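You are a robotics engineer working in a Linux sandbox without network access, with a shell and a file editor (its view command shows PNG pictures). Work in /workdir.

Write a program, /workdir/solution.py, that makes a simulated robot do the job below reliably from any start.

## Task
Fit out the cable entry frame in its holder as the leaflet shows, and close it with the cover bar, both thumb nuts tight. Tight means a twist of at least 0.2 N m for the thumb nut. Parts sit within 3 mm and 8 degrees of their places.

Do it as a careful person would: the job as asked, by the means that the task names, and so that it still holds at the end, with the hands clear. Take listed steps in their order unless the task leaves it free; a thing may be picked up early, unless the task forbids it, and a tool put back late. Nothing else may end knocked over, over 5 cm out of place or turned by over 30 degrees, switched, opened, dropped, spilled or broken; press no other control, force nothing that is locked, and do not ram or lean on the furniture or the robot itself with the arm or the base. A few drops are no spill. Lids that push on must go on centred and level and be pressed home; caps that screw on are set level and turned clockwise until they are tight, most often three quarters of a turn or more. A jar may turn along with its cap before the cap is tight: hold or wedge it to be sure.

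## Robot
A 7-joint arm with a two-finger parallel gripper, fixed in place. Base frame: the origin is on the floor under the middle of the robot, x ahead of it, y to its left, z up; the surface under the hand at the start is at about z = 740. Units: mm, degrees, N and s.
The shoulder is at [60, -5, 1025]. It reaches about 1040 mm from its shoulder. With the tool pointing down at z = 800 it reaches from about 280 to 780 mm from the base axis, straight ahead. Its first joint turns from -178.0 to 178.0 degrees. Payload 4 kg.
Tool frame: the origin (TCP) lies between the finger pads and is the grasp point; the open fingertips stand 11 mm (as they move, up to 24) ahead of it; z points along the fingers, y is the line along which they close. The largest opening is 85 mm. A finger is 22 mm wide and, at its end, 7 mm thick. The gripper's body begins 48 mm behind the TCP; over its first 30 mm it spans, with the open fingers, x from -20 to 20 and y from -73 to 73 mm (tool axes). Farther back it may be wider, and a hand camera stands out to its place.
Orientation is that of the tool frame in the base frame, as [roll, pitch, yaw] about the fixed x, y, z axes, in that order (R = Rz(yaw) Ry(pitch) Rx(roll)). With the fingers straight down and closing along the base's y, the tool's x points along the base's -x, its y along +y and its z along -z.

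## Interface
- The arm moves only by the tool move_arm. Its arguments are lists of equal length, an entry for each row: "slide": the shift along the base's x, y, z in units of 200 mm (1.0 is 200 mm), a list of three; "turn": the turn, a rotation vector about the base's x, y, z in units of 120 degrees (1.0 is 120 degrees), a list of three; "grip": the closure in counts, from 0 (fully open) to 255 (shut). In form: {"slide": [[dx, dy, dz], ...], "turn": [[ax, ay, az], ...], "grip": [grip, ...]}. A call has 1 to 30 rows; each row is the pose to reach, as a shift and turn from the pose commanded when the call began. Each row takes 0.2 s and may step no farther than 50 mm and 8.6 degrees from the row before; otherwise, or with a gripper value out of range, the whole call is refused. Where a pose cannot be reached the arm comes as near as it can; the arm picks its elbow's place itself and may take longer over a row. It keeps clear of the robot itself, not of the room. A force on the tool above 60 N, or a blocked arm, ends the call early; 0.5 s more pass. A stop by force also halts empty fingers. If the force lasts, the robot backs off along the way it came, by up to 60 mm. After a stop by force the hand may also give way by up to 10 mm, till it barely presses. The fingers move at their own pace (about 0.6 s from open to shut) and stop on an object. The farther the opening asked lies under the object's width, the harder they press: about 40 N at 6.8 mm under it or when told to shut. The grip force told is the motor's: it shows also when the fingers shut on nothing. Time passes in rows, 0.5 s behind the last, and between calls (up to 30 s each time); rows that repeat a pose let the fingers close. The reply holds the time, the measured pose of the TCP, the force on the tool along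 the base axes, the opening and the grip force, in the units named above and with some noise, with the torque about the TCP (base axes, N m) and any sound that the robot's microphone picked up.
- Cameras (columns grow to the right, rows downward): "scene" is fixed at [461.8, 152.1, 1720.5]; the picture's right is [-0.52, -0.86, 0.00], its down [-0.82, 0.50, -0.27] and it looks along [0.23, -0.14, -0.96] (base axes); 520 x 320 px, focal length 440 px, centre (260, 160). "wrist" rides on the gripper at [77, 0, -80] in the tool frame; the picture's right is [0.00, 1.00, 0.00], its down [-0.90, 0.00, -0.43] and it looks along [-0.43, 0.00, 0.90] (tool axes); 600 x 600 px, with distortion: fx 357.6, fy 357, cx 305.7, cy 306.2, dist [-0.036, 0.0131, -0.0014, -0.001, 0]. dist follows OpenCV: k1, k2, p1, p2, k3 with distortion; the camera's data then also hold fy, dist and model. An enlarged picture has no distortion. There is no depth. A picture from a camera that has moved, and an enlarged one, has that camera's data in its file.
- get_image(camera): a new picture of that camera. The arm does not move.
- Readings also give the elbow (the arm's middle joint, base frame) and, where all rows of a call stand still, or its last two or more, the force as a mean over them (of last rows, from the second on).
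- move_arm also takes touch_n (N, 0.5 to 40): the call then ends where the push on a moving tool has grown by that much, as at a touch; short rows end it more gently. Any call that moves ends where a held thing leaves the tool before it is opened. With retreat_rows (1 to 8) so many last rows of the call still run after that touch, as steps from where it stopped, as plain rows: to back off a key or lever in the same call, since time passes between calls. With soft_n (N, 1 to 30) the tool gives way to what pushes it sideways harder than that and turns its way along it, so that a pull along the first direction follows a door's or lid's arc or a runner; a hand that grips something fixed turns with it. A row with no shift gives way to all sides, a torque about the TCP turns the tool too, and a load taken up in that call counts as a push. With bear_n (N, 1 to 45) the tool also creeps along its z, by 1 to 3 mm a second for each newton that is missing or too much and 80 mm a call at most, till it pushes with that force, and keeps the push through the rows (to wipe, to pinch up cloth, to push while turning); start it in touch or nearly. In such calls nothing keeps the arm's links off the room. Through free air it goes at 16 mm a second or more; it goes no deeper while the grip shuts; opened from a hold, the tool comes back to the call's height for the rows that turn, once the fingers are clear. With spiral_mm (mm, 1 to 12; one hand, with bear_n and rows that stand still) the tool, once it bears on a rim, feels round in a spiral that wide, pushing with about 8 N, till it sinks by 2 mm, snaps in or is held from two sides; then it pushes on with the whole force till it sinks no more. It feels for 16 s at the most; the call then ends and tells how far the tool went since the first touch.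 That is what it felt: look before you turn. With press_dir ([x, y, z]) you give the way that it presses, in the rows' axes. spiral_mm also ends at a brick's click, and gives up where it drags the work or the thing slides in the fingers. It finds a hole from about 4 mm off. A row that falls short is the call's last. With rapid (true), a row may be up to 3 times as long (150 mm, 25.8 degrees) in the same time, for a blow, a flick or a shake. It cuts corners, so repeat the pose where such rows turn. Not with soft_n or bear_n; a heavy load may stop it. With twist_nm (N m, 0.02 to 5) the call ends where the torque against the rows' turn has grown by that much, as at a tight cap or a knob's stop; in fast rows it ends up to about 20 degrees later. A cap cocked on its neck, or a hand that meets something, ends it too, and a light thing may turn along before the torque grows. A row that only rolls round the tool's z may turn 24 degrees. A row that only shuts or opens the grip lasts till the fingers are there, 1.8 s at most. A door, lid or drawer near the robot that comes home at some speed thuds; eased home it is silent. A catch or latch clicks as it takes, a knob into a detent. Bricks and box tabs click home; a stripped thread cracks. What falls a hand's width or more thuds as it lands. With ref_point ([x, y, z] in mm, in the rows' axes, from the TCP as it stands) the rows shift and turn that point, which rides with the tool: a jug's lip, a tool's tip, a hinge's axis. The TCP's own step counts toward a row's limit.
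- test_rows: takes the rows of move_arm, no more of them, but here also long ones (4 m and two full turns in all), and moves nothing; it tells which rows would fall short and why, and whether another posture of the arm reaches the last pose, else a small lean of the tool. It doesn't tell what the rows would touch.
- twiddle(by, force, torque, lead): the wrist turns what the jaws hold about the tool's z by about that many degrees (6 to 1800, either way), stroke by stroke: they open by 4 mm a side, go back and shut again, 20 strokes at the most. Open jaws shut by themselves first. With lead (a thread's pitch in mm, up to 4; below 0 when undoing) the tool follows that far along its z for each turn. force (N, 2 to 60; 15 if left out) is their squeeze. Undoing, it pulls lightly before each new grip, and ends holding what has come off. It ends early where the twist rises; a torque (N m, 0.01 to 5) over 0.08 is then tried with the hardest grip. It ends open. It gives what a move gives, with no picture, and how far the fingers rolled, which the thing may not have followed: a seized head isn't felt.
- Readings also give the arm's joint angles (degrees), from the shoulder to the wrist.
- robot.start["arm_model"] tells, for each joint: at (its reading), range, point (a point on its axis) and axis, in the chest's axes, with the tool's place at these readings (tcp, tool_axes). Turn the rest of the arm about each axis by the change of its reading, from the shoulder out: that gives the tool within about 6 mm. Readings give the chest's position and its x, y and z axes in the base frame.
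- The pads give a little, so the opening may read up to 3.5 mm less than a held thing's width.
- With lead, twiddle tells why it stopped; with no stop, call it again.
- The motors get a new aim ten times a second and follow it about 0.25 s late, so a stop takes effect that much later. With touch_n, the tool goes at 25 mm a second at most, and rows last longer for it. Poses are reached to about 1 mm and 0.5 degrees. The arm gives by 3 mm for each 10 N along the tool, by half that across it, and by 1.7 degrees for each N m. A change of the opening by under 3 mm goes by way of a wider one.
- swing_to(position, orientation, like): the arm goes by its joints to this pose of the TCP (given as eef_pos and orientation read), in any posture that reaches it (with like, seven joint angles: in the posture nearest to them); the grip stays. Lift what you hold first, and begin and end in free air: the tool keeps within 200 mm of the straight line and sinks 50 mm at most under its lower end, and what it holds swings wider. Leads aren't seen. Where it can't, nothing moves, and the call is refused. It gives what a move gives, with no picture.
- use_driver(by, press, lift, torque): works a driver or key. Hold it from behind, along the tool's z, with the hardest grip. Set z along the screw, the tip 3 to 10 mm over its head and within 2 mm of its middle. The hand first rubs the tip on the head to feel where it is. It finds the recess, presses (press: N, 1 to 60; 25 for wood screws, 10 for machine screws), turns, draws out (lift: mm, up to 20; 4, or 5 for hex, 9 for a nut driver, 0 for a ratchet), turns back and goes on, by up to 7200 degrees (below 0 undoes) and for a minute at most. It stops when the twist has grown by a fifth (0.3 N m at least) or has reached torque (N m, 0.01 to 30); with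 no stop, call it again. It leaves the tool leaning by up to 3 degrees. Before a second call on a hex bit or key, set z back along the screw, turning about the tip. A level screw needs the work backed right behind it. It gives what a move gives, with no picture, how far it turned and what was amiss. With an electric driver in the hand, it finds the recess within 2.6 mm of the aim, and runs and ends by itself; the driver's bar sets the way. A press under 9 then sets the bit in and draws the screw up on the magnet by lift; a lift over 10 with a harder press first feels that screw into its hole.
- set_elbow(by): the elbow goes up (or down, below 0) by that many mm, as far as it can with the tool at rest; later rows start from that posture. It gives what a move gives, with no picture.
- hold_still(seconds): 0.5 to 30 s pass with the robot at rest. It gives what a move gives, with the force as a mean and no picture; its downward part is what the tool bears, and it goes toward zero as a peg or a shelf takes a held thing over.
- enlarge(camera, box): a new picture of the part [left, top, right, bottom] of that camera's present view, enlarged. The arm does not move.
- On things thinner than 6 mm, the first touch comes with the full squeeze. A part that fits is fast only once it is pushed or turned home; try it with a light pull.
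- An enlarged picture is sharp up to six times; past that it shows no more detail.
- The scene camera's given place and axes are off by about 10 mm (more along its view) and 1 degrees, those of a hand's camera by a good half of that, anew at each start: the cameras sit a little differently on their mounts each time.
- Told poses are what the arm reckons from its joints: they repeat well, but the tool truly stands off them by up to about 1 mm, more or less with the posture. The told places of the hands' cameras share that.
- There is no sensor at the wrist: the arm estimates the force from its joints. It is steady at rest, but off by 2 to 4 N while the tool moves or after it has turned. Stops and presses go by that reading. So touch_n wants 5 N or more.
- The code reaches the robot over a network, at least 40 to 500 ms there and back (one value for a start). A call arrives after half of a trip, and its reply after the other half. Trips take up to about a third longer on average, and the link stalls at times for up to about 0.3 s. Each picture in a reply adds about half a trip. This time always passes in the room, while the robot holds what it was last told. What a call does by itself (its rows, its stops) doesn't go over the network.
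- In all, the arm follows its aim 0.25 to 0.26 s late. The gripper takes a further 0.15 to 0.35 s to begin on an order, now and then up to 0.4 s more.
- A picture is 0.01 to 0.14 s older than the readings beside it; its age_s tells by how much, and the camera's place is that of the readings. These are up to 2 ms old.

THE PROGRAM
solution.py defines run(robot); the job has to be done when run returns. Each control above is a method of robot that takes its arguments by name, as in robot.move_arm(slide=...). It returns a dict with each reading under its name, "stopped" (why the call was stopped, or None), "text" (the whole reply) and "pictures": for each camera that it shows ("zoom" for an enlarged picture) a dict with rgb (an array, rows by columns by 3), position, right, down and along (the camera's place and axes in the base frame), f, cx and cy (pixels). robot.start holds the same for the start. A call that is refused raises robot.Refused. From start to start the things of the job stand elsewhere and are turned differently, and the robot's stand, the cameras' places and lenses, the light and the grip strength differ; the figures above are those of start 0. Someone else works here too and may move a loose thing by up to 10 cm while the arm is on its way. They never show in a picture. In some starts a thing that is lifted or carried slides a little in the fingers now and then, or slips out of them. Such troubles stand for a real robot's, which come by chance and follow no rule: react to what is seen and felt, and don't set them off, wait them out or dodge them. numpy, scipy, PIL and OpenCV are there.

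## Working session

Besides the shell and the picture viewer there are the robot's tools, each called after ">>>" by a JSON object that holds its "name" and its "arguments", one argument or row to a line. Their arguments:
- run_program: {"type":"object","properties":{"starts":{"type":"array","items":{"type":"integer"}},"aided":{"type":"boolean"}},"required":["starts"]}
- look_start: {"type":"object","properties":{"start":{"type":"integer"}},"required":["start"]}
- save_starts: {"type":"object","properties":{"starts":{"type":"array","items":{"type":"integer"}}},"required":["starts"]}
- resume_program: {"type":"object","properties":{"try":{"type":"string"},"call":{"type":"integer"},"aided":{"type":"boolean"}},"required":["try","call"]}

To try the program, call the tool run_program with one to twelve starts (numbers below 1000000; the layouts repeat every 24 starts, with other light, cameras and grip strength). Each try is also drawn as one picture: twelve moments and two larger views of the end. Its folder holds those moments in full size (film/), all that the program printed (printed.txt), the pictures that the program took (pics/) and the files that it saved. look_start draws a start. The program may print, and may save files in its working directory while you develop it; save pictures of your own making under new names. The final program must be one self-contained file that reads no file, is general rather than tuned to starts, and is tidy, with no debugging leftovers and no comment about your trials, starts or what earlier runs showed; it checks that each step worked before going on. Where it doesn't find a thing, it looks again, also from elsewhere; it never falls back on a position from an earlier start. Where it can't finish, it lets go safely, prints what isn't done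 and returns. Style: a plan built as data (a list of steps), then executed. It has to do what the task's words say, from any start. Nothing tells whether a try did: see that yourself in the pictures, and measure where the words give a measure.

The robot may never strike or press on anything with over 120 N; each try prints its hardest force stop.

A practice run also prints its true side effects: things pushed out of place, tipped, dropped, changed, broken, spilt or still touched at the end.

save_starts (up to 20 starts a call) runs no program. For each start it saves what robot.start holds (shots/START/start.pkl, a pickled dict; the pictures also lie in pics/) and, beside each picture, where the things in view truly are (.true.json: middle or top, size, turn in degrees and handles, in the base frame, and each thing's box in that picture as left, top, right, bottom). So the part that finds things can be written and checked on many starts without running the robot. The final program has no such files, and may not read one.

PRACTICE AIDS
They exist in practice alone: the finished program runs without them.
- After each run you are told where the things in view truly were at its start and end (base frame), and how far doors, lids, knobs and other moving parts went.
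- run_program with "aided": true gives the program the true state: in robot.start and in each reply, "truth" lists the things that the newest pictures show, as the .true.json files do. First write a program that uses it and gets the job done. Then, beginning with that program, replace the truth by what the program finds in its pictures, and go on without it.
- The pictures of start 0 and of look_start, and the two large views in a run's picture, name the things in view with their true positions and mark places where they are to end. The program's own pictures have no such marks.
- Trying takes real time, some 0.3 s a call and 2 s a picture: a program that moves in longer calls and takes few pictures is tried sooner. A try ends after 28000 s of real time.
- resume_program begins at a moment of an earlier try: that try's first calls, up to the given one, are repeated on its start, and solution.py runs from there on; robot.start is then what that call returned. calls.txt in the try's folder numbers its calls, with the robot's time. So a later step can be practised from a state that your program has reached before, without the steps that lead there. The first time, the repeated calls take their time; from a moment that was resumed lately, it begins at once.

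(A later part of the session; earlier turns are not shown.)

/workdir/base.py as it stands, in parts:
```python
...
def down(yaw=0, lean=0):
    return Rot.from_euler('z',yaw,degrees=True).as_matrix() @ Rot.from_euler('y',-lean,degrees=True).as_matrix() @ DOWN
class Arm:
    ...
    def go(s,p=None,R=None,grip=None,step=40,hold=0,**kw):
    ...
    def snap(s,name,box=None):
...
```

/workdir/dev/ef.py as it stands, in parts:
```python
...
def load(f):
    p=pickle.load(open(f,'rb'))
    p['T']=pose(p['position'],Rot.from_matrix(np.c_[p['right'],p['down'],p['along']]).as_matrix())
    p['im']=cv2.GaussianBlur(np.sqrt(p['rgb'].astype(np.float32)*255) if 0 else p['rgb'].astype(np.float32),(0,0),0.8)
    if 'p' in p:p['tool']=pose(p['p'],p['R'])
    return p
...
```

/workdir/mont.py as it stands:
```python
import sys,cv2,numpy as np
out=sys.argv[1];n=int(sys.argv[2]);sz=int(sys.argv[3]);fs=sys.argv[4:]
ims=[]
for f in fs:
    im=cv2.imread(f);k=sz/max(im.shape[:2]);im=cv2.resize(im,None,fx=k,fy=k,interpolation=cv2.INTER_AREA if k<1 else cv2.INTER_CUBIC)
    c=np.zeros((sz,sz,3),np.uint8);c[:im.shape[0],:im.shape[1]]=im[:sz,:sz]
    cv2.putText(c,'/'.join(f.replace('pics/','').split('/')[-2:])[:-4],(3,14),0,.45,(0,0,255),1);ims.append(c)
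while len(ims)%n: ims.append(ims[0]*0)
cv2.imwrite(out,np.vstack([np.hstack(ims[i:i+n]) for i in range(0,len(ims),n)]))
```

```bash
cd /workdir; head -24 runs/008*/printed.txt | cut -c1-600
```

```text
down 147.1 [753.1, -100.3, 775.5] [-180.0, -0.1, 89.9] F [1.6, -0.5, 1.4] T [0.24, 0.2, 0.16] w 45.6 0.0 []
shut 148.7 [753.1, -100.3, 775.8] [180.0, -0.1, 90.2] F [0.7, -0.3, 1.7] T [0.05, 0.06, 0.1] w 25.2 40.0 ['mean force: [0.9, -0.54, 1.66]']
[([753.0, -101.0, 861.0], -106.0, 0, [853.0, 868.0]), ([738.0, -155.0, 755.0], -105.0, 0, [748.0, 763.0])]
above 154.4 [689.4, 117.1, 863.4] [-179.8, 0.1, 90.2] F [-0.4, -0.6, -0.9] T [0.11, 0.0, -0.07] w 25.2 39.8 ['mean force: [-0.33, -0.37, -0.35]']
[([690.0, 116.0, 843.0], -106.0, 0, [836.0, 851.0]), ([738.0, -155.0, 755.0], -105.0, 0, [748.0, 763.0])]
in 159.5 [689.5, 116.9, 850.6] [-179.8, 0.2, 90.2] F [0.4, -1.3, 1.0] T [0.12, -0.04, 0.21] w 25.2 39.7 []
[([690.0, 116.0, 830.0], -106.0, 0, [823.0, 838.0]), ([738.0, -155.0, 755.0], -105.0, 0, [748.0, 763.0])]
tw 183.1 [689.9, 117.0, 849.7] [179.8, 0.1, -89.9] F [-0.8, -0.1, 1.3] T [-0.09, -0.24, 0.03] w 38.4 0.0 ['mean force: [-0.87, 0.36, 0.49]', 'fingers rolled: 360.0', 'strokes: 3']
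None [19.2, 56.0, 22.4, 55.0, -19.5, 72.3, -89.9] ['chest position', 'chest axes', 'fingers rolled', 'strokes', 'truth', 'pictures']
[([690.0, 116.0, 829.0], -106.0, 0, [822.0, 837.0]), ([738.0, -155.0, 755.0], -105.0, 0, [748.0, 763.0])]
tw 244.7 [689.3, 116.0, 847.3] [-179.8, 0.4, -169.7] F [0.3, 2.0, -1.2] T [-0.28, -0.15, -0.06] w 38.0 0.0 ['mean force: [0.48, 2.06, -1.34]', 'fingers rolled: 800.0', 'strokes: 5']
None [24.7, 57.6, 36.1, 56.8, -31.1, 73.5, -163.5] ['chest position', 'chest axes', 'fingers rolled', 'strokes', 'truth', 'pictures']
[([690.0, 116.0, 827.0], 175.0, 0, [820.0, 835.0]), ([738.0, -155.0, 755.0], -105.0, 0, [748.0, 763.0])]
tw 318.0 [688.4, 117.3, 845.1] [179.4, 0.1, -169.5] F [0.9, 1.3, -0.7] T [-0.21, -0.12, 0.0] w 38.4 0.0 ['mean force: [0.65, 1.21, -0.85]', 'fingers rolled: 900.0', 'strokes: 6']
None [24.0, 57.6, 34.9, 56.6, -30.9, 73.6, -163.4] ['chest position', 'chest axes', 'fingers rolled', 'strokes', 'truth', 'pictures']
[([690.0, 116.0, 825.0], -3.0, 0, [817.0, 832.0]), ([738.0, -155.0, 755.0], -105.0, 0, [748.0, 763.0])]
tw 344.8 [689.6, 115.9, 845.0] [-179.7, 0.5, -60.9] F [0.3, 0.8, 1.4] T [-0.1, -0.02, 0.14] w 38.4 0.1 ['mean force: [0.11, 0.54, 1.54]', 'fingers rolled: 119.0', 'strokes: 3', 'stopped: the twist at the wrist rose to the torque asked for']
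the twist at the wrist rose to the torque asked for [15.0, 55.2, 12.2, 55.8, -11.3, 69.8, -64.9] ['chest position', 'chest axes', 'fingers rolled', 'strokes', 'truth', 'pictures']
[([690.0, 116.0, 824.0], -135.0, 0, [817.0, 832.0]), ([738.0, -155.0, 755.0], -105.0, 0, [748.0, 763.0])]
up 351.8 [690.2, 115.6, 895.3] [-179.7, 0.2, 89.9] F [-1.1, 0.2, 0.1] T [-0.13, -0.26, 0.09] w 38.4 0.0 []
down 360.3 [739.7, -154.0, 775.8] [-179.7, 0.1, 89.8] F [-0.6, 2.1, 0.1] T [-0.28, -0.1, 0.13] w 45.2 0.1 []
shut 361.9 [739.6, -154.1, 775.7] [-179.7, 0.1, 89.8] F [-1.1, 2.7, 0.2] T [-0.36, 0.01, 0.19] w 25.2 39.3 ['mean force: [-1.02, 2.69, 0.05]']
[([690.0, 116.0, 824.0], -135.0, 0, [817.0, 832.0]), ([739.0, -155.0, 861.0], -105.0, 1, [853.0, 869.0])]
above 368.7 [690.6, -15.5, 863.4] [-179.8, 0.0, 89.8] F [1.2, 0.7, -0.3] T [-0.11, 0.25, 0.06] w 25.2 40.2 ['mean force: [0.58, 0.75, -0.78]']
```

```bash
cd /workdir; cat base.py > solution.py; cat >> solution.py <<'E'
def run(robot):
    a=Arm(robot)
    a.go([560,50,1100],down(-90,0))
    a.go([600,50,1130],down(-180,-14),hold=2)
    r=a.snap('top',[0,0,600,600]); T=r['truth']
    C=np.array([690,50,785.])
    for i,(yaw,lean,dist) in enumerate([(-180,-25,230),(-135,10,220),(-30,20,220),(-90,0,200)]):
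        R=down(yaw,lean)
        d=R@np.array([-np.sin(np.radians(19)),0,np.cos(np.radians(19))])
        p=C-d*dist-R@np.array([77,0,-80])
        p[2]=max(p[2],880)
        a.go(p,R,hold=2)
        a.snap(f'c{i}',[55,40,555,540])
    for i,t in enumerate(T):
        if not any(k in t['name'] for k in('grommet','cover','thumb')): continue
        c=np.array(t['centre']); R=down(t['yaw']); v=c-[60,0,0]; v[2]=0; r=np.linalg.norm(v)
        l=np.degrees(np.arcsin(max(0,r-690)/350))
        R=Rot.from_rotvec(np.cross(v/r,[0,0,1])*l,degrees=True).as_matrix()@R
        a.go(c-R[:,2]*125,R,grip=150,hold=2)
        a.snap(f'p{i}',[205,170,405,370] if 'cover' not in t['name'] else [115,70,495,450])
E
```

```text
(no output)
```

>>> {"name": "run_program", "arguments": {
  "starts": [24,25,26,27,28,29,30,31,32,33,34,35],
  "aided": true
}}

```text
start 24: the program ran to its end; ended at 51 s after 37 calls; force stops 0; side effects: none; picture: runs/009_start24/film.png
truly, at the start (base frame, mm): large grey grommet middle [526.0, 192.0, 761.0], turned -128.0 degrees; large blue grommet middle [507.0, -55.0, 761.0], turned -56.0 degrees; small green grommet middle [671.0, 231.0, 750.0], turned -65.0 degrees; small red grommet middle [590.0, -186.0, 750.0], turned -72.0 degrees; cover bar middle [761.0, 258.0, 761.0], turned -61.0 degrees; thumb nut middle [754.0, -101.0, 755.0], turned -106.0 degrees; thumb nut middle [739.0, -155.0, 755.0], turned -106.0 degrees
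truly, at the end (base frame, mm): large grey grommet middle [526.0, 192.0, 761.0], turned -128.0 degrees; small green grommet middle [671.0, 231.0, 750.0], turned -65.0 degrees; small red grommet middle [590.0, -186.0, 750.0], turned -72.0 degrees; cover bar middle [761.0, 258.0, 761.0], turned -61.0 degrees; thumb nut middle [754.0, -101.0, 755.0], turned -106.0 degrees; thumb nut middle [739.0, -155.0, 755.0], turned -106.0 degrees; nut board middle [746.0, -128.0, 748.0], turned -106.0 degrees; entry frame middle [690.0, 50.0, 790.0], turned -90.0 degrees; leaflet middle [965.0, 149.0, 873.0], turned -79.0 degrees; bar rest middle [761.0, 258.0, 748.0], turned -61.0 degrees

start 25: the program ran to its end; ended at 51 s after 37 calls; force stops 0; side effects: none; picture: runs/009_start25/film.png
truly, at the start (base frame, mm): large grey grommet middle [542.0, 95.0, 761.0], turned -118.0 degrees; large blue grommet middle [554.0, -4.0, 761.0], turned -61.0 degrees; small green grommet middle [698.0, 198.0, 750.0], turned -85.0 degrees; small red grommet middle [592.0, -212.0, 750.0], turned -77.0 degrees; cover bar middle [835.0, 280.0, 761.0], turned -60.0 degrees; thumb nut middle [749.0, -135.0, 755.0], turned -97.0 degrees; thumb nut middle [742.0, -191.0, 755.0], turned -97.0 degrees; entry frame middle [690.0, 50.0, 790.0], turned -90.0 degrees; nut board middle [745.0, -163.0, 748.0], turned -97.0 degrees
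truly, at the end (base frame, mm): large grey grommet middle [542.0, 95.0, 761.0], turned -118.0 degrees; large blue grommet middle [554.0, -4.0, 761.0], turned -61.0 degrees; small green grommet middle [698.0, 198.0, 750.0], turned -85.0 degrees; small red grommet middle [592.0, -212.0, 750.0], turned -77.0 degrees; cover bar middle [835.0, 280.0, 761.0], turned -60.0 degrees; thumb nut middle [749.0, -135.0, 755.0], turned -97.0 degrees; thumb nut middle [742.0, -191.0, 755.0], turned -97.0 degrees; nut board middle [745.0, -163.0, 748.0], turned -97.0 degrees; entry frame middle [690.0, 50.0, 790.0], turned -90.0 degrees; leaflet middle [962.0, -47.0, 873.0], turned -106.0 degrees

start 26: the program ran to its end; ended at 53 s after 37 calls; force stops 0; side effects: none; picture: runs/009_start26/film.png
truly, at the start (base frame, mm): large grey grommet middle [527.0, 126.0, 761.0], turned -80.0 degrees; large blue grommet middle [641.0, -116.0, 761.0], turned -121.0 degrees; small green grommet middle [729.0, 187.0, 750.0], turned -123.0 degrees; small red grommet middle [507.0, -154.0, 750.0], turned -97.0 degrees; cover bar middle [726.0, 304.0, 761.0], turned -58.0 degrees; thumb nut middle [780.0, -150.0, 755.0], turned -120.0 degrees; thumb nut middle [752.0, -198.0, 755.0], turned -120.0 degrees; entry frame middle [690.0, 50.0, 790.0], turned -90.0 degrees
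truly, at the end (base frame, mm): large grey grommet middle [527.0, 126.0, 761.0], turned -80.0 degrees; large blue grommet middle [641.0, -116.0, 761.0], turned -121.0 degrees; small green grommet middle [729.0, 187.0, 750.0], turned -123.0 degrees; small red grommet middle [507.0, -154.0, 750.0], turned -97.0 degrees; cover bar middle [726.0, 304.0, 761.0], turned -58.0 degrees; thumb nut middle [780.0, -150.0, 755.0], turned -120.0 degrees; thumb nut middle [752.0, -198.0, 755.0], turned -120.0 degrees; nut board middle [766.0, -174.0, 748.0], turned -120.0 degrees; entry frame middle [690.0, 50.0, 790.0], turned -90.0 degrees; leaflet middle [953.0, 57.0, 873.0], turned -87.0 degrees

start 27: the program ran to its end; ended at 55 s after 37 calls; force stops 0; side effects: none; picture: runs/009_start27/film.png
truly, at the start (base frame, mm): large grey grommet middle [595.0, 123.0, 761.0], turned -100.0 degrees; large blue grommet middle [555.0, -16.0, 761.0], turned -95.0 degrees; small green grommet middle [558.0, 302.0, 750.0], turned -103.0 degrees; small red grommet middle [616.0, -195.0, 750.0], turned -89.0 degrees; cover bar middle [782.0, 281.0, 761.0], turned -74.0 degrees; thumb nut middle [699.0, -152.0, 755.0], turned -66.0 degrees; thumb nut middle [722.0, -203.0, 755.0], turned -66.0 degrees; entry frame middle [690.0, 50.0, 790.0], turned -90.0 degrees
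truly, at the end (base frame, mm): large grey grommet middle [595.0, 123.0, 761.0], turned -100.0 degrees; large blue grommet middle [555.0, -16.0, 761.0], turned -95.0 degrees; small green grommet middle [558.0, 302.0, 750.0], turned -103.0 degrees; small red grommet middle [616.0, -195.0, 750.0], turned -89.0 degrees; cover bar middle [782.0, 281.0, 761.0], turned -74.0 degrees; thumb nut middle [699.0, -152.0, 755.0], turned -66.0 degrees; thumb nut middle [722.0, -203.0, 755.0], turned -66.0 degrees; nut board middle [711.0, -178.0, 748.0], turned -66.0 degrees; entry frame middle [690.0, 50.0, 790.0], turned -90.0 degrees; leaflet middle [963.0, 62.0, 873.0], turned -89.0 degrees

start 28: the program ran to its end; ended at 40 s after 37 calls; force stops 0; side effects: none; picture: runs/009_start28/film.png
truly, at the start (base frame, mm): large grey grommet middle [644.0, 222.0, 761.0], turned -126.0 degrees; large blue grommet middle [657.0, -139.0, 761.0], turned -104.0 degrees; small green grommet middle [604.0, 308.0, 750.0], turned -58.0 degrees; small red grommet middle [611.0, -130.0, 750.0], turned -63.0 degrees; cover bar middle [769.0, 279.0, 761.0], turned -102.0 degrees; thumb nut middle [762.0, -160.0, 755.0], turned -121.0 degrees; thumb nut middle [733.0, -208.0, 755.0], turned -121.0 degrees; nut board middle [747.0, -184.0, 748.0], turned -121.0 degrees; entry frame middle [690.0, 50.0, 790.0], turned -90.0 degrees
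truly, at the end (base frame, mm): large blue grommet middle [657.0, -139.0, 761.0], turned -104.0 degrees; small green grommet middle [604.0, 308.0, 750.0], turned -58.0 degrees; small red grommet middle [611.0, -130.0, 750.0], turned -63.0 degrees; cover bar middle [769.0, 279.0, 761.0], turned -102.0 degrees; thumb nut middle [762.0, -160.0, 755.0], turned -121.0 degrees; thumb nut middle [733.0, -208.0, 755.0], turned -121.0 degrees; entry frame middle [690.0, 50.0, 790.0], turned -90.0 degrees; bar rest middle [769.0, 279.0, 748.0], turned -102.0 degrees; nut board middle [747.0, -184.0, 748.0], turned -121.0 degrees; leaflet middle [1001.0, 102.0, 873.0], turned -71.0 degrees

start 29: the program ran to its end; ended at 54 s after 37 calls; force stops 0; side effects: none; picture: runs/009_start29/film.png
truly, at the start (base frame, mm): large grey grommet middle [590.0, 188.0, 761.0], turned -85.0 degrees; large blue grommet middle [563.0, 15.0, 761.0], turned -111.0 degrees; small green grommet middle [659.0, 247.0, 750.0], turned -96.0 degrees; small red grommet middle [556.0, -192.0, 750.0], turned -91.0 degrees; cover bar middle [748.0, 278.0, 761.0], turned -116.0 degrees; thumb nut middle [743.0, -131.0, 755.0], turned -116.0 degrees; thumb nut middle [718.0, -181.0, 755.0], turned -116.0 degrees
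truly, at the end (base frame, mm): large grey grommet middle [590.0, 188.0, 761.0], turned -85.0 degrees; large blue grommet middle [563.0, 15.0, 761.0], turned -111.0 degrees; small green grommet middle [659.0, 247.0, 750.0], turned -96.0 degrees; small red grommet middle [556.0, -192.0, 750.0], turned -91.0 degrees; cover bar middle [748.0, 278.0, 761.0], turned -116.0 degrees; thumb nut middle [743.0, -131.0, 755.0], turned -116.0 degrees; thumb nut middle [718.0, -181.0, 755.0], turned -116.0 degrees; nut board middle [730.0, -156.0, 748.0], turned -116.0 degrees; entry frame middle [690.0, 50.0, 790.0], turned -90.0 degrees; leaflet middle [956.0, 76.0, 873.0], turned -83.0 degrees

start 30: the program ran to its end; ended at 52 s after 37 calls; force stops 0; side effects: none; picture: runs/009_start30/film.png
truly, at the start (base frame, mm): large grey grommet middle [600.0, 184.0, 761.0], turned -98.0 degrees; large blue grommet middle [599.0, -112.0, 761.0], turned -108.0 degrees; small green grommet middle [601.0, 336.0, 750.0], turned -116.0 degrees; small red grommet middle [551.0, -125.0, 750.0], turned -73.0 degrees; cover bar middle [803.0, 180.0, 761.0], turned -121.0 degrees; thumb nut middle [733.0, -158.0, 755.0], turned -80.0 degrees; thumb nut middle [743.0, -213.0, 755.0], turned -80.0 degrees
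truly, at the end (base frame, mm): large grey grommet middle [600.0, 184.0, 761.0], turned -98.0 degrees; large blue grommet middle [599.0, -112.0, 761.0], turned -108.0 degrees; small green grommet middle [601.0, 336.0, 750.0], turned -116.0 degrees; cover bar middle [803.0, 180.0, 761.0], turned -121.0 degrees; thumb nut middle [733.0, -158.0, 755.0], turned -80.0 degrees; thumb nut middle [743.0, -213.0, 755.0], turned -80.0 degrees; nut board middle [738.0, -185.0, 748.0], turned -80.0 degrees; entry frame middle [690.0, 50.0, 790.0], turned -90.0 degrees; leaflet middle [1050.0, -50.0, 873.0], turned -99.0 degrees; bar rest middle [803.0, 180.0, 748.0], turned -121.0 degrees

start 31: the program ran to its end; ended at 32 s after 37 calls; force stops 0; side effects: none; picture: runs/009_start31/film.png
truly, at the start (base frame, mm): large grey grommet middle [535.0, 134.0, 761.0], turned -127.0 degrees; large blue grommet middle [541.0, -90.0, 761.0], turned -101.0 degrees; small green grommet middle [627.0, 343.0, 750.0], turned -97.0 degrees; small red grommet middle [617.0, -145.0, 750.0], turned -121.0 degrees; cover bar middle [730.0, 243.0, 761.0], turned -101.0 degrees; thumb nut middle [753.0, -100.0, 755.0], turned -79.0 degrees; thumb nut middle [763.0, -155.0, 755.0], turned -79.0 degrees; entry frame middle [690.0, 50.0, 790.0], turned -90.0 degrees; nut board middle [758.0, -127.0, 748.0], turned -79.0 degrees
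truly, at the end (base frame, mm): large blue grommet middle [541.0, -90.0, 761.0], turned -101.0 degrees; small green grommet middle [627.0, 343.0, 750.0], turned -97.0 degrees; small red grommet middle [617.0, -145.0, 750.0], turned -121.0 degrees; cover bar middle [730.0, 243.0, 761.0], turned -101.0 degrees; thumb nut middle [753.0, -100.0, 755.0], turned -79.0 degrees; thumb nut middle [763.0, -155.0, 755.0], turned -79.0 degrees; entry frame middle [690.0, 50.0, 790.0], turned -90.0 degrees; bar rest middle [730.0, 243.0, 748.0], turned -101.0 degrees; nut board middle [758.0, -127.0, 748.0], turned -79.0 degrees; leaflet middle [961.0, 125.0, 873.0], turned -73.0 degrees

start 32: the program ran to its end; ended at 35 s after 37 calls; force stops 0; side effects: none; picture: runs/009_start32/film.png
truly, at the start (base frame, mm): large grey grommet middle [574.0, 120.0, 761.0], turned -85.0 degrees; large blue grommet middle [766.0, -30.0, 761.0], turned -114.0 degrees; small green grommet middle [563.0, 284.0, 750.0], turned -124.0 degrees; small red grommet middle [519.0, -75.0, 750.0], turned -106.0 degrees; cover bar middle [750.0, 290.0, 761.0], turned -95.0 degrees; thumb nut middle [709.0, -155.0, 755.0], turned -58.0 degrees; thumb nut middle [738.0, -202.0, 755.0], turned -58.0 degrees; nut board middle [724.0, -178.0, 748.0], turned -58.0 degrees
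truly, at the end (base frame, mm): large grey grommet middle [574.0, 120.0, 761.0], turned -85.0 degrees; large blue grommet middle [766.0, -30.0, 761.0], turned -114.0 degrees; small green grommet middle [563.0, 284.0, 750.0], turned -124.0 degrees; small red grommet middle [519.0, -75.0, 750.0], turned -106.0 degrees; cover bar middle [750.0, 290.0, 761.0], turned -95.0 degrees; thumb nut middle [709.0, -155.0, 755.0], turned -58.0 degrees; thumb nut middle [738.0, -202.0, 755.0], turned -58.0 degrees; entry frame middle [690.0, 50.0, 790.0], turned -90.0 degrees; nut board middle [724.0, -178.0, 748.0], turned -58.0 degrees; bar rest middle [750.0, 290.0, 748.0], turned -95.0 degrees; leaflet middle [949.0, -56.0, 873.0], turned -79.0 degrees

start 33: the program ran to its end; ended at 57 s after 37 calls; force stops 0; side effects: none; picture: runs/009_start33/film.png
truly, at the start (base frame, mm): large grey grommet middle [612.0, 134.0, 761.0], turned -124.0 degrees; large blue grommet middle [587.0, -59.0, 761.0], turned -94.0 degrees; small green grommet middle [623.0, 306.0, 750.0], turned -118.0 degrees; small red grommet middle [583.0, -155.0, 750.0], turned -102.0 degrees; cover bar middle [731.0, 237.0, 761.0], turned -71.0 degrees; thumb nut middle [756.0, -115.0, 755.0], turned -96.0 degrees; thumb nut middle [751.0, -171.0, 755.0], turned -96.0 degrees; entry frame middle [690.0, 50.0, 790.0], turned -90.0 degrees; bar rest middle [731.0, 237.0, 748.0], turned -71.0 degrees
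truly, at the end (base frame, mm): large grey grommet middle [612.0, 134.0, 761.0], turned -124.0 degrees; large blue grommet middle [587.0, -59.0, 761.0], turned -94.0 degrees; small green grommet middle [623.0, 306.0, 750.0], turned -118.0 degrees; small red grommet middle [583.0, -155.0, 750.0], turned -102.0 degrees; cover bar middle [731.0, 237.0, 761.0], turned -71.0 degrees; thumb nut middle [756.0, -115.0, 755.0], turned -96.0 degrees; thumb nut middle [751.0, -171.0, 755.0], turned -96.0 degrees; nut board middle [754.0, -143.0, 748.0], turned -96.0 degrees; entry frame middle [690.0, 50.0, 790.0], turned -90.0 degrees; leaflet middle [967.0, 84.0, 873.0], turned -106.0 degrees; bar rest middle [731.0, 237.0, 748.0], turned -71.0 degrees

start 34: the program ran to its end; ended at 40 s after 37 calls; force stops 0; side effects: none; picture: runs/009_start34/film.png
truly, at the start (base frame, mm): large grey grommet middle [611.0, 95.0, 761.0], turned -76.0 degrees; large blue grommet middle [509.0, -47.0, 761.0], turned -74.0 degrees; small green grommet middle [535.0, 226.0, 750.0], turned -78.0 degrees; small red grommet middle [671.0, -138.0, 750.0], turned -122.0 degrees; cover bar middle [697.0, 243.0, 761.0], turned -91.0 degrees; thumb nut middle [754.0, -155.0, 755.0], turned -60.0 degrees; thumb nut middle [783.0, -204.0, 755.0], turned -60.0 degrees; nut board middle [769.0, -179.0, 748.0], turned -60.0 degrees
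truly, at the end (base frame, mm): large grey grommet middle [611.0, 95.0, 761.0], turned -76.0 degrees; large blue grommet middle [509.0, -47.0, 761.0], turned -74.0 degrees; small red grommet middle [671.0, -138.0, 750.0], turned -122.0 degrees; cover bar middle [697.0, 243.0, 761.0], turned -91.0 degrees; thumb nut middle [754.0, -155.0, 755.0], turned -60.0 degrees; thumb nut middle [783.0, -204.0, 755.0], turned -60.0 degrees; entry frame middle [690.0, 50.0, 790.0], turned -90.0 degrees; bar rest middle [697.0, 243.0, 748.0], turned -91.0 degrees; nut board middle [769.0, -179.0, 748.0], turned -60.0 degrees; leaflet middle [1081.0, 163.0, 873.0], turned -90.0 degrees

start 35: the program ran to its end; ended at 62 s after 37 calls; force stops 0; side effects: none; picture: runs/009_start35/film.png
truly, at the start (base frame, mm): large grey grommet middle [559.0, 162.0, 761.0], turned -124.0 degrees; large blue grommet middle [580.0, -32.0, 761.0], turned -127.0 degrees; small green grommet middle [622.0, 274.0, 750.0], turned -107.0 degrees; small red grommet middle [553.0, -206.0, 750.0], turned -71.0 degrees; cover bar middle [764.0, 194.0, 761.0], turned -73.0 degrees; thumb nut middle [789.0, -8.0, 755.0], turned -88.0 degrees; thumb nut middle [791.0, -64.0, 755.0], turned -88.0 degrees; entry frame middle [690.0, 50.0, 790.0], turned -90.0 degrees; bar rest middle [764.0, 194.0, 748.0], turned -73.0 degrees
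truly, at the end (base frame, mm): large grey grommet middle [559.0, 162.0, 761.0], turned -124.0 degrees; large blue grommet middle [580.0, -32.0, 761.0], turned -127.0 degrees; small green grommet middle [622.0, 274.0, 750.0], turned -107.0 degrees; small red grommet middle [553.0, -206.0, 750.0], turned -71.0 degrees; cover bar middle [764.0, 194.0, 761.0], turned -73.0 degrees; thumb nut middle [789.0, -8.0, 755.0], turned -88.0 degrees; thumb nut middle [791.0, -64.0, 755.0], turned -88.0 degrees; nut board middle [790.0, -36.0, 748.0], turned -88.0 degrees; entry frame middle [690.0, 50.0, 790.0], turned -90.0 degrees; leaflet middle [980.0, 134.0, 873.0], turned -89.0 degrees; bar rest middle [764.0, 194.0, 748.0], turned -73.0 degrees
```

```bash
cd /workdir; python3 mont.py pics/m1.png 4 450 runs/009_start*/top.png; python3 - <<'E'
import cv2,numpy as np
ims=[cv2.imread(f'/workdir/shots/{s}/pics/000_wrist.png')[330:570,40:560] for s in (0,1,2,3,4,5,8,9,12,15,19,22,23,16,18)]
cv2.imwrite('/workdir/pics/m2.png',np.vstack([np.hstack(ims[i:i+3]) for i in range(0,15,3)]))
E
```

```text
(no output)
```

View /workdir/pics/m1.png

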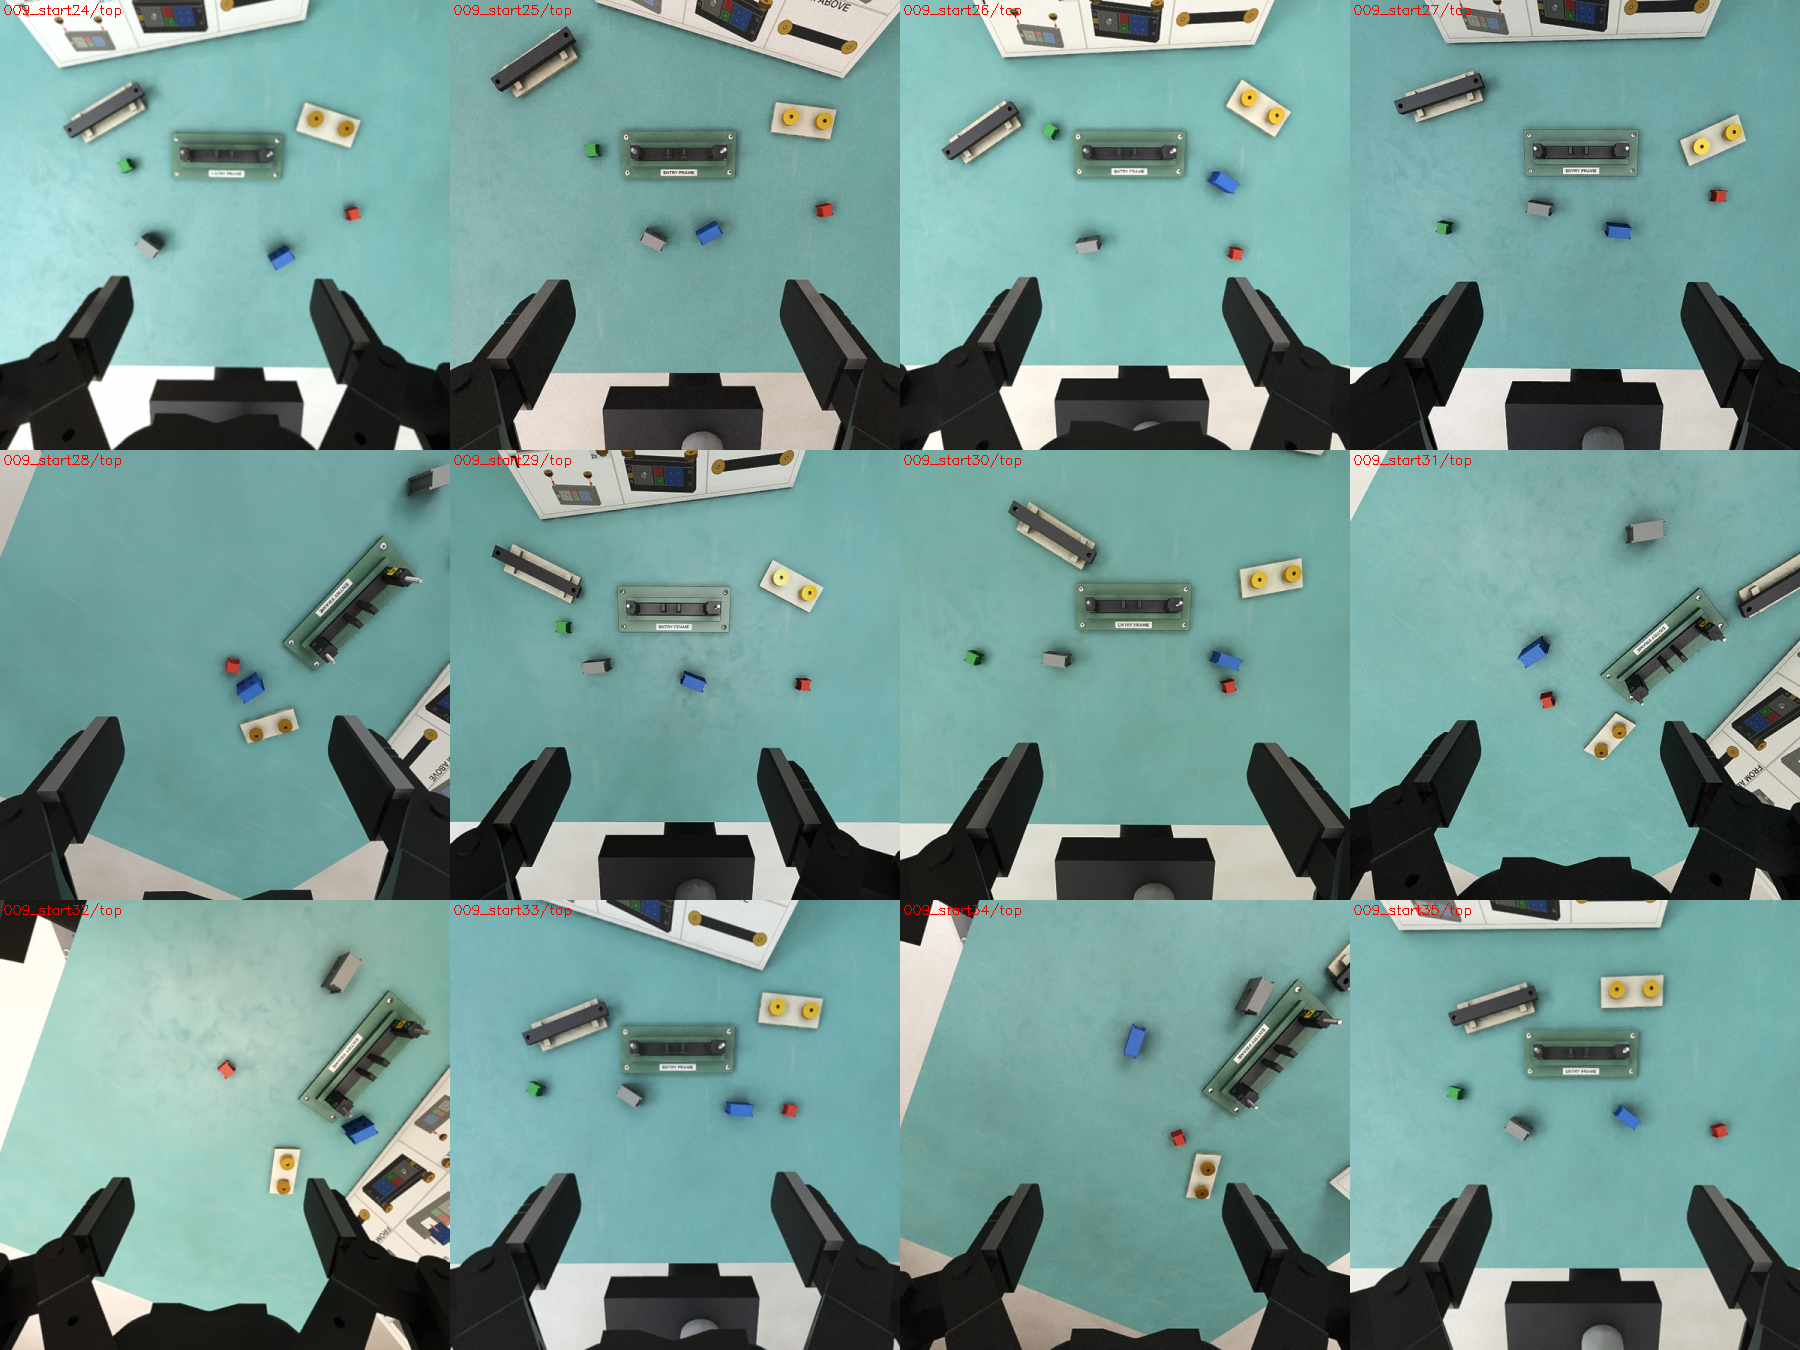

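View /workdir/pics/m2.png

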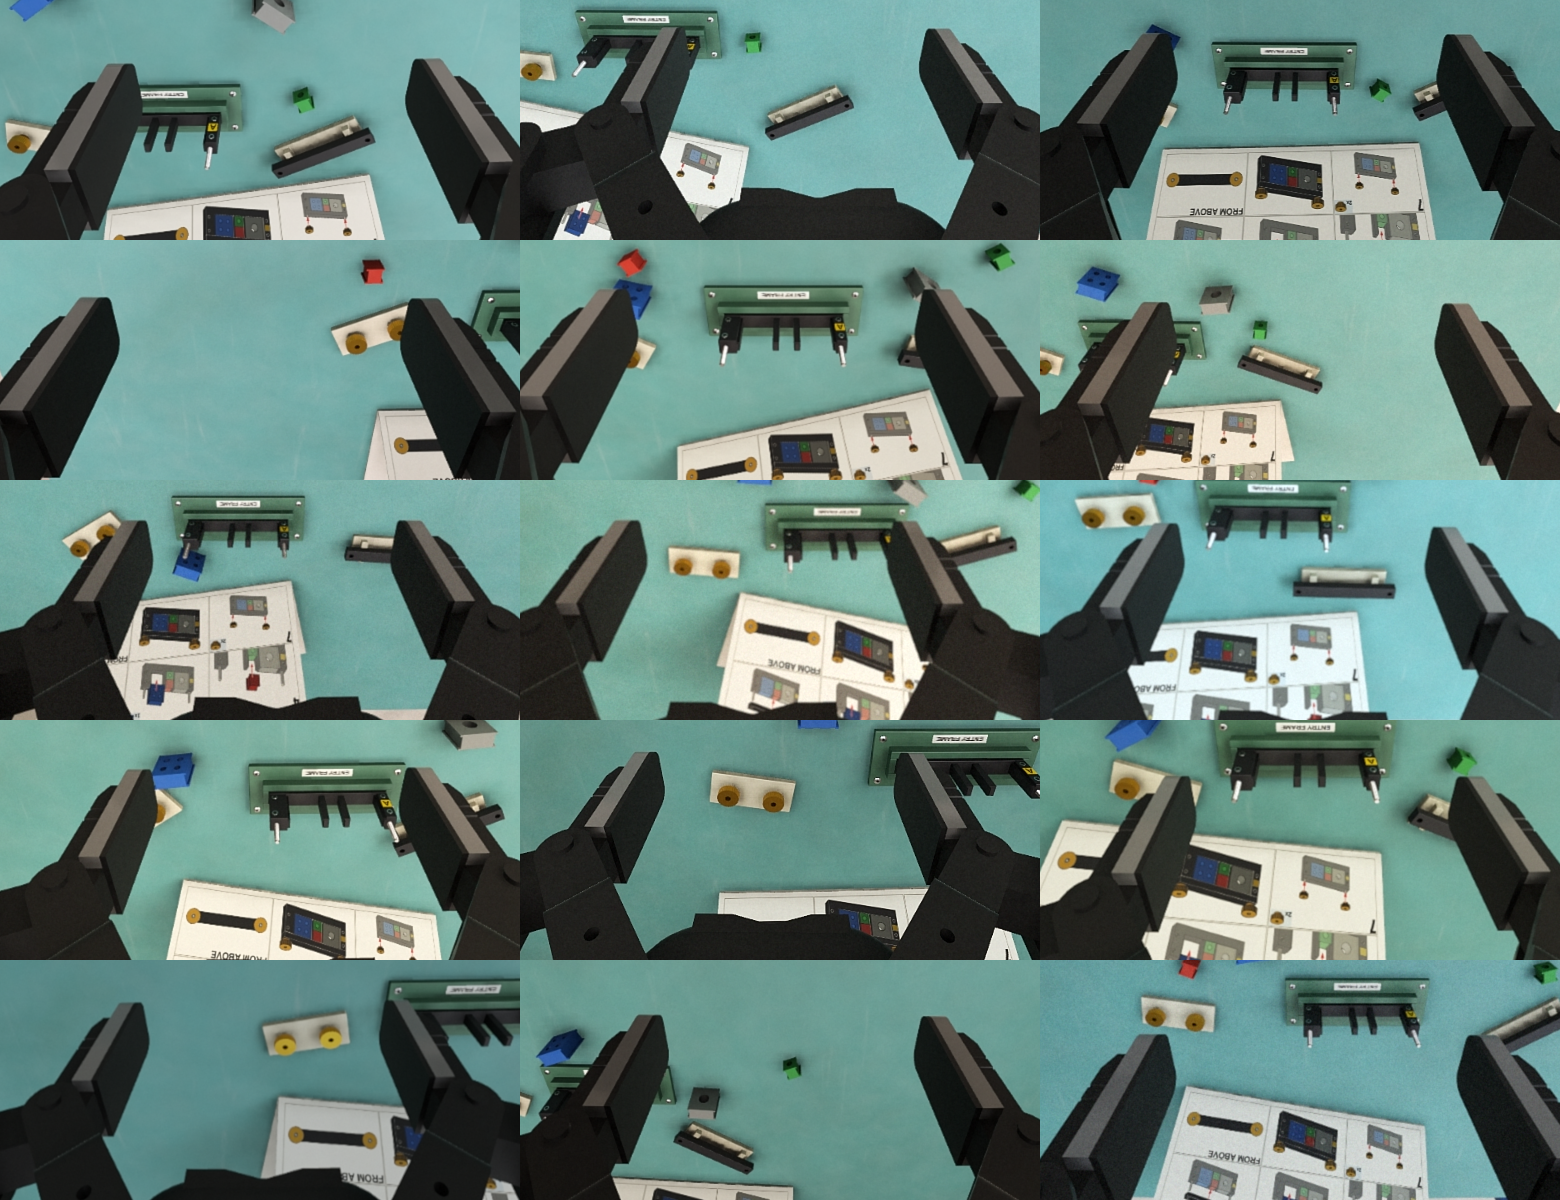

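```bash
cd /workdir; python3 - <<'E'
import pickle,numpy as np,json
from scipy.spatial.transform import Rotation as R
np.set_printoptions(precision=1,suppress=True,linewidth=150)
for s in (24,28,31,32,34):
    print(s,json.load(open(f'runs/009_start{s}/pics/000_wrist.json'))['position'],open(f'runs/009_start{s}/calls.txt').read().split('\n')[:3])
    for n in ('top','c0','c3'):
        p=pickle.load(open(f'runs/009_start{s}/{n}.pkl','rb'));print('  ',n,p['p'],R.from_matrix(p['R']).as_euler('xyz',degrees=True),p['q'])
E
```

```text
24 [316.6, 237.5, 1184.9] ['1 3.0 s move_arm', '2 6.3 s move_arm', '3 6.4 s enlarge']
   top [ 600.4   50.1 1129.4] [180.  -14.   -0.1] [19.9, 21.9, 22.8, 66.7, -8.5, 79.0, 0.8]
   c0 [630.   49.6 908.5] [179.9 -24.8   0.1] [18.9, 29.4, 18.2, 101.9, -15.4, 25.8, 7.6]
   c3 [689.8  38.9 894. ] [-179.9    0.2   90.2] [2.7, 51.4, -2.0, 54.0, 1.8, 74.7, 85.8]
28 [430.7, -192.6, 1132.1] ['1 2.8 s move_arm', '2 3.8 s move_arm', '3 4.2 s enlarge']
   top [ 536.1  -56.4 1078.3] [-180.     0.1  129.1] [31.3, 57.3, 112.2, 72.9, -61.5, 117.4, -175.6]
   c0 [ 535.9  -56.6 1077.4] [179.6   0.5 129. ] [31.7, 57.3, 112.4, 73.7, -61.6, 116.9, -175.3]
   c3 [658.1  67.9 906.6] [179.5  18.8 146.1] [48.9, 80.6, 111.4, 84.4, -84.2, 93.3, -175.5]
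31 [445.9, -51.4, 1099.6] ['1 2.3 s move_arm', '2 3.2 s move_arm', '3 3.3 s enlarge']
   top [ 541.4   -1.  1059. ] [180.    0.3 134.1] [37.9, 60.4, 113.9, 75.6, -63.8, 117.4, -175.3]
   c0 [ 540.5   -0.6 1057.8] [179.5   0.1 133.6] [38.0, 60.3, 113.9, 76.2, -64.0, 117.3, -175.4]
   c3 [657.6  67.6 906.7] [179.7  18.8 146.5] [48.8, 81.0, 112.0, 84.4, -84.6, 93.9, -175.1]
32 [365.0, -259.4, 1122.2] ['1 3.3 s move_arm', '2 4.2 s move_arm', '3 4.4 s enlarge']
   top [ 514.   -67.4 1077.4] [179.8   0.1 123.9] [31.8, 57.4, 114.8, 77.5, -59.8, 117.3, -175.5]
   c0 [ 513.   -68.2 1076.3] [179.8   0.2 123.4] [31.8, 57.5, 114.9, 77.9, -59.8, 117.2, -175.7]
   c3 [658.3  67.7 905.9] [179.1  18.8 145.8] [48.4, 82.0, 113.4, 84.7, -86.1, 95.1, -175.3]
34 [388.6, -271.0, 1135.1] ['1 3.0 s move_arm', '2 4.0 s move_arm', '3 4.3 s enlarge']
   top [ 521.5  -76.  1080.4] [179.9   0.3 125.2] [30.1, 56.9, 113.5, 75.2, -60.2, 117.2, -175.2]
   c0 [ 521.3  -75.9 1079.6] [179.5   0.6 124.7] [30.4, 56.9, 113.7, 75.9, -60.4, 116.8, -175.4]
   c3 [658.6  66.6 906.3] [179.3  18.8 146.1] [47.9, 83.0, 115.0, 84.5, -87.4, 96.7, -175.2]
```

```bash
cd /workdir/runs/008_start0; python3 ../../mont.py ../../pics/m1.png 3 520 n1_pre.png n1_held.png n1_in.png n1_t3.png n2_abz.png n2_in.png
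```

```text
(no output)
```

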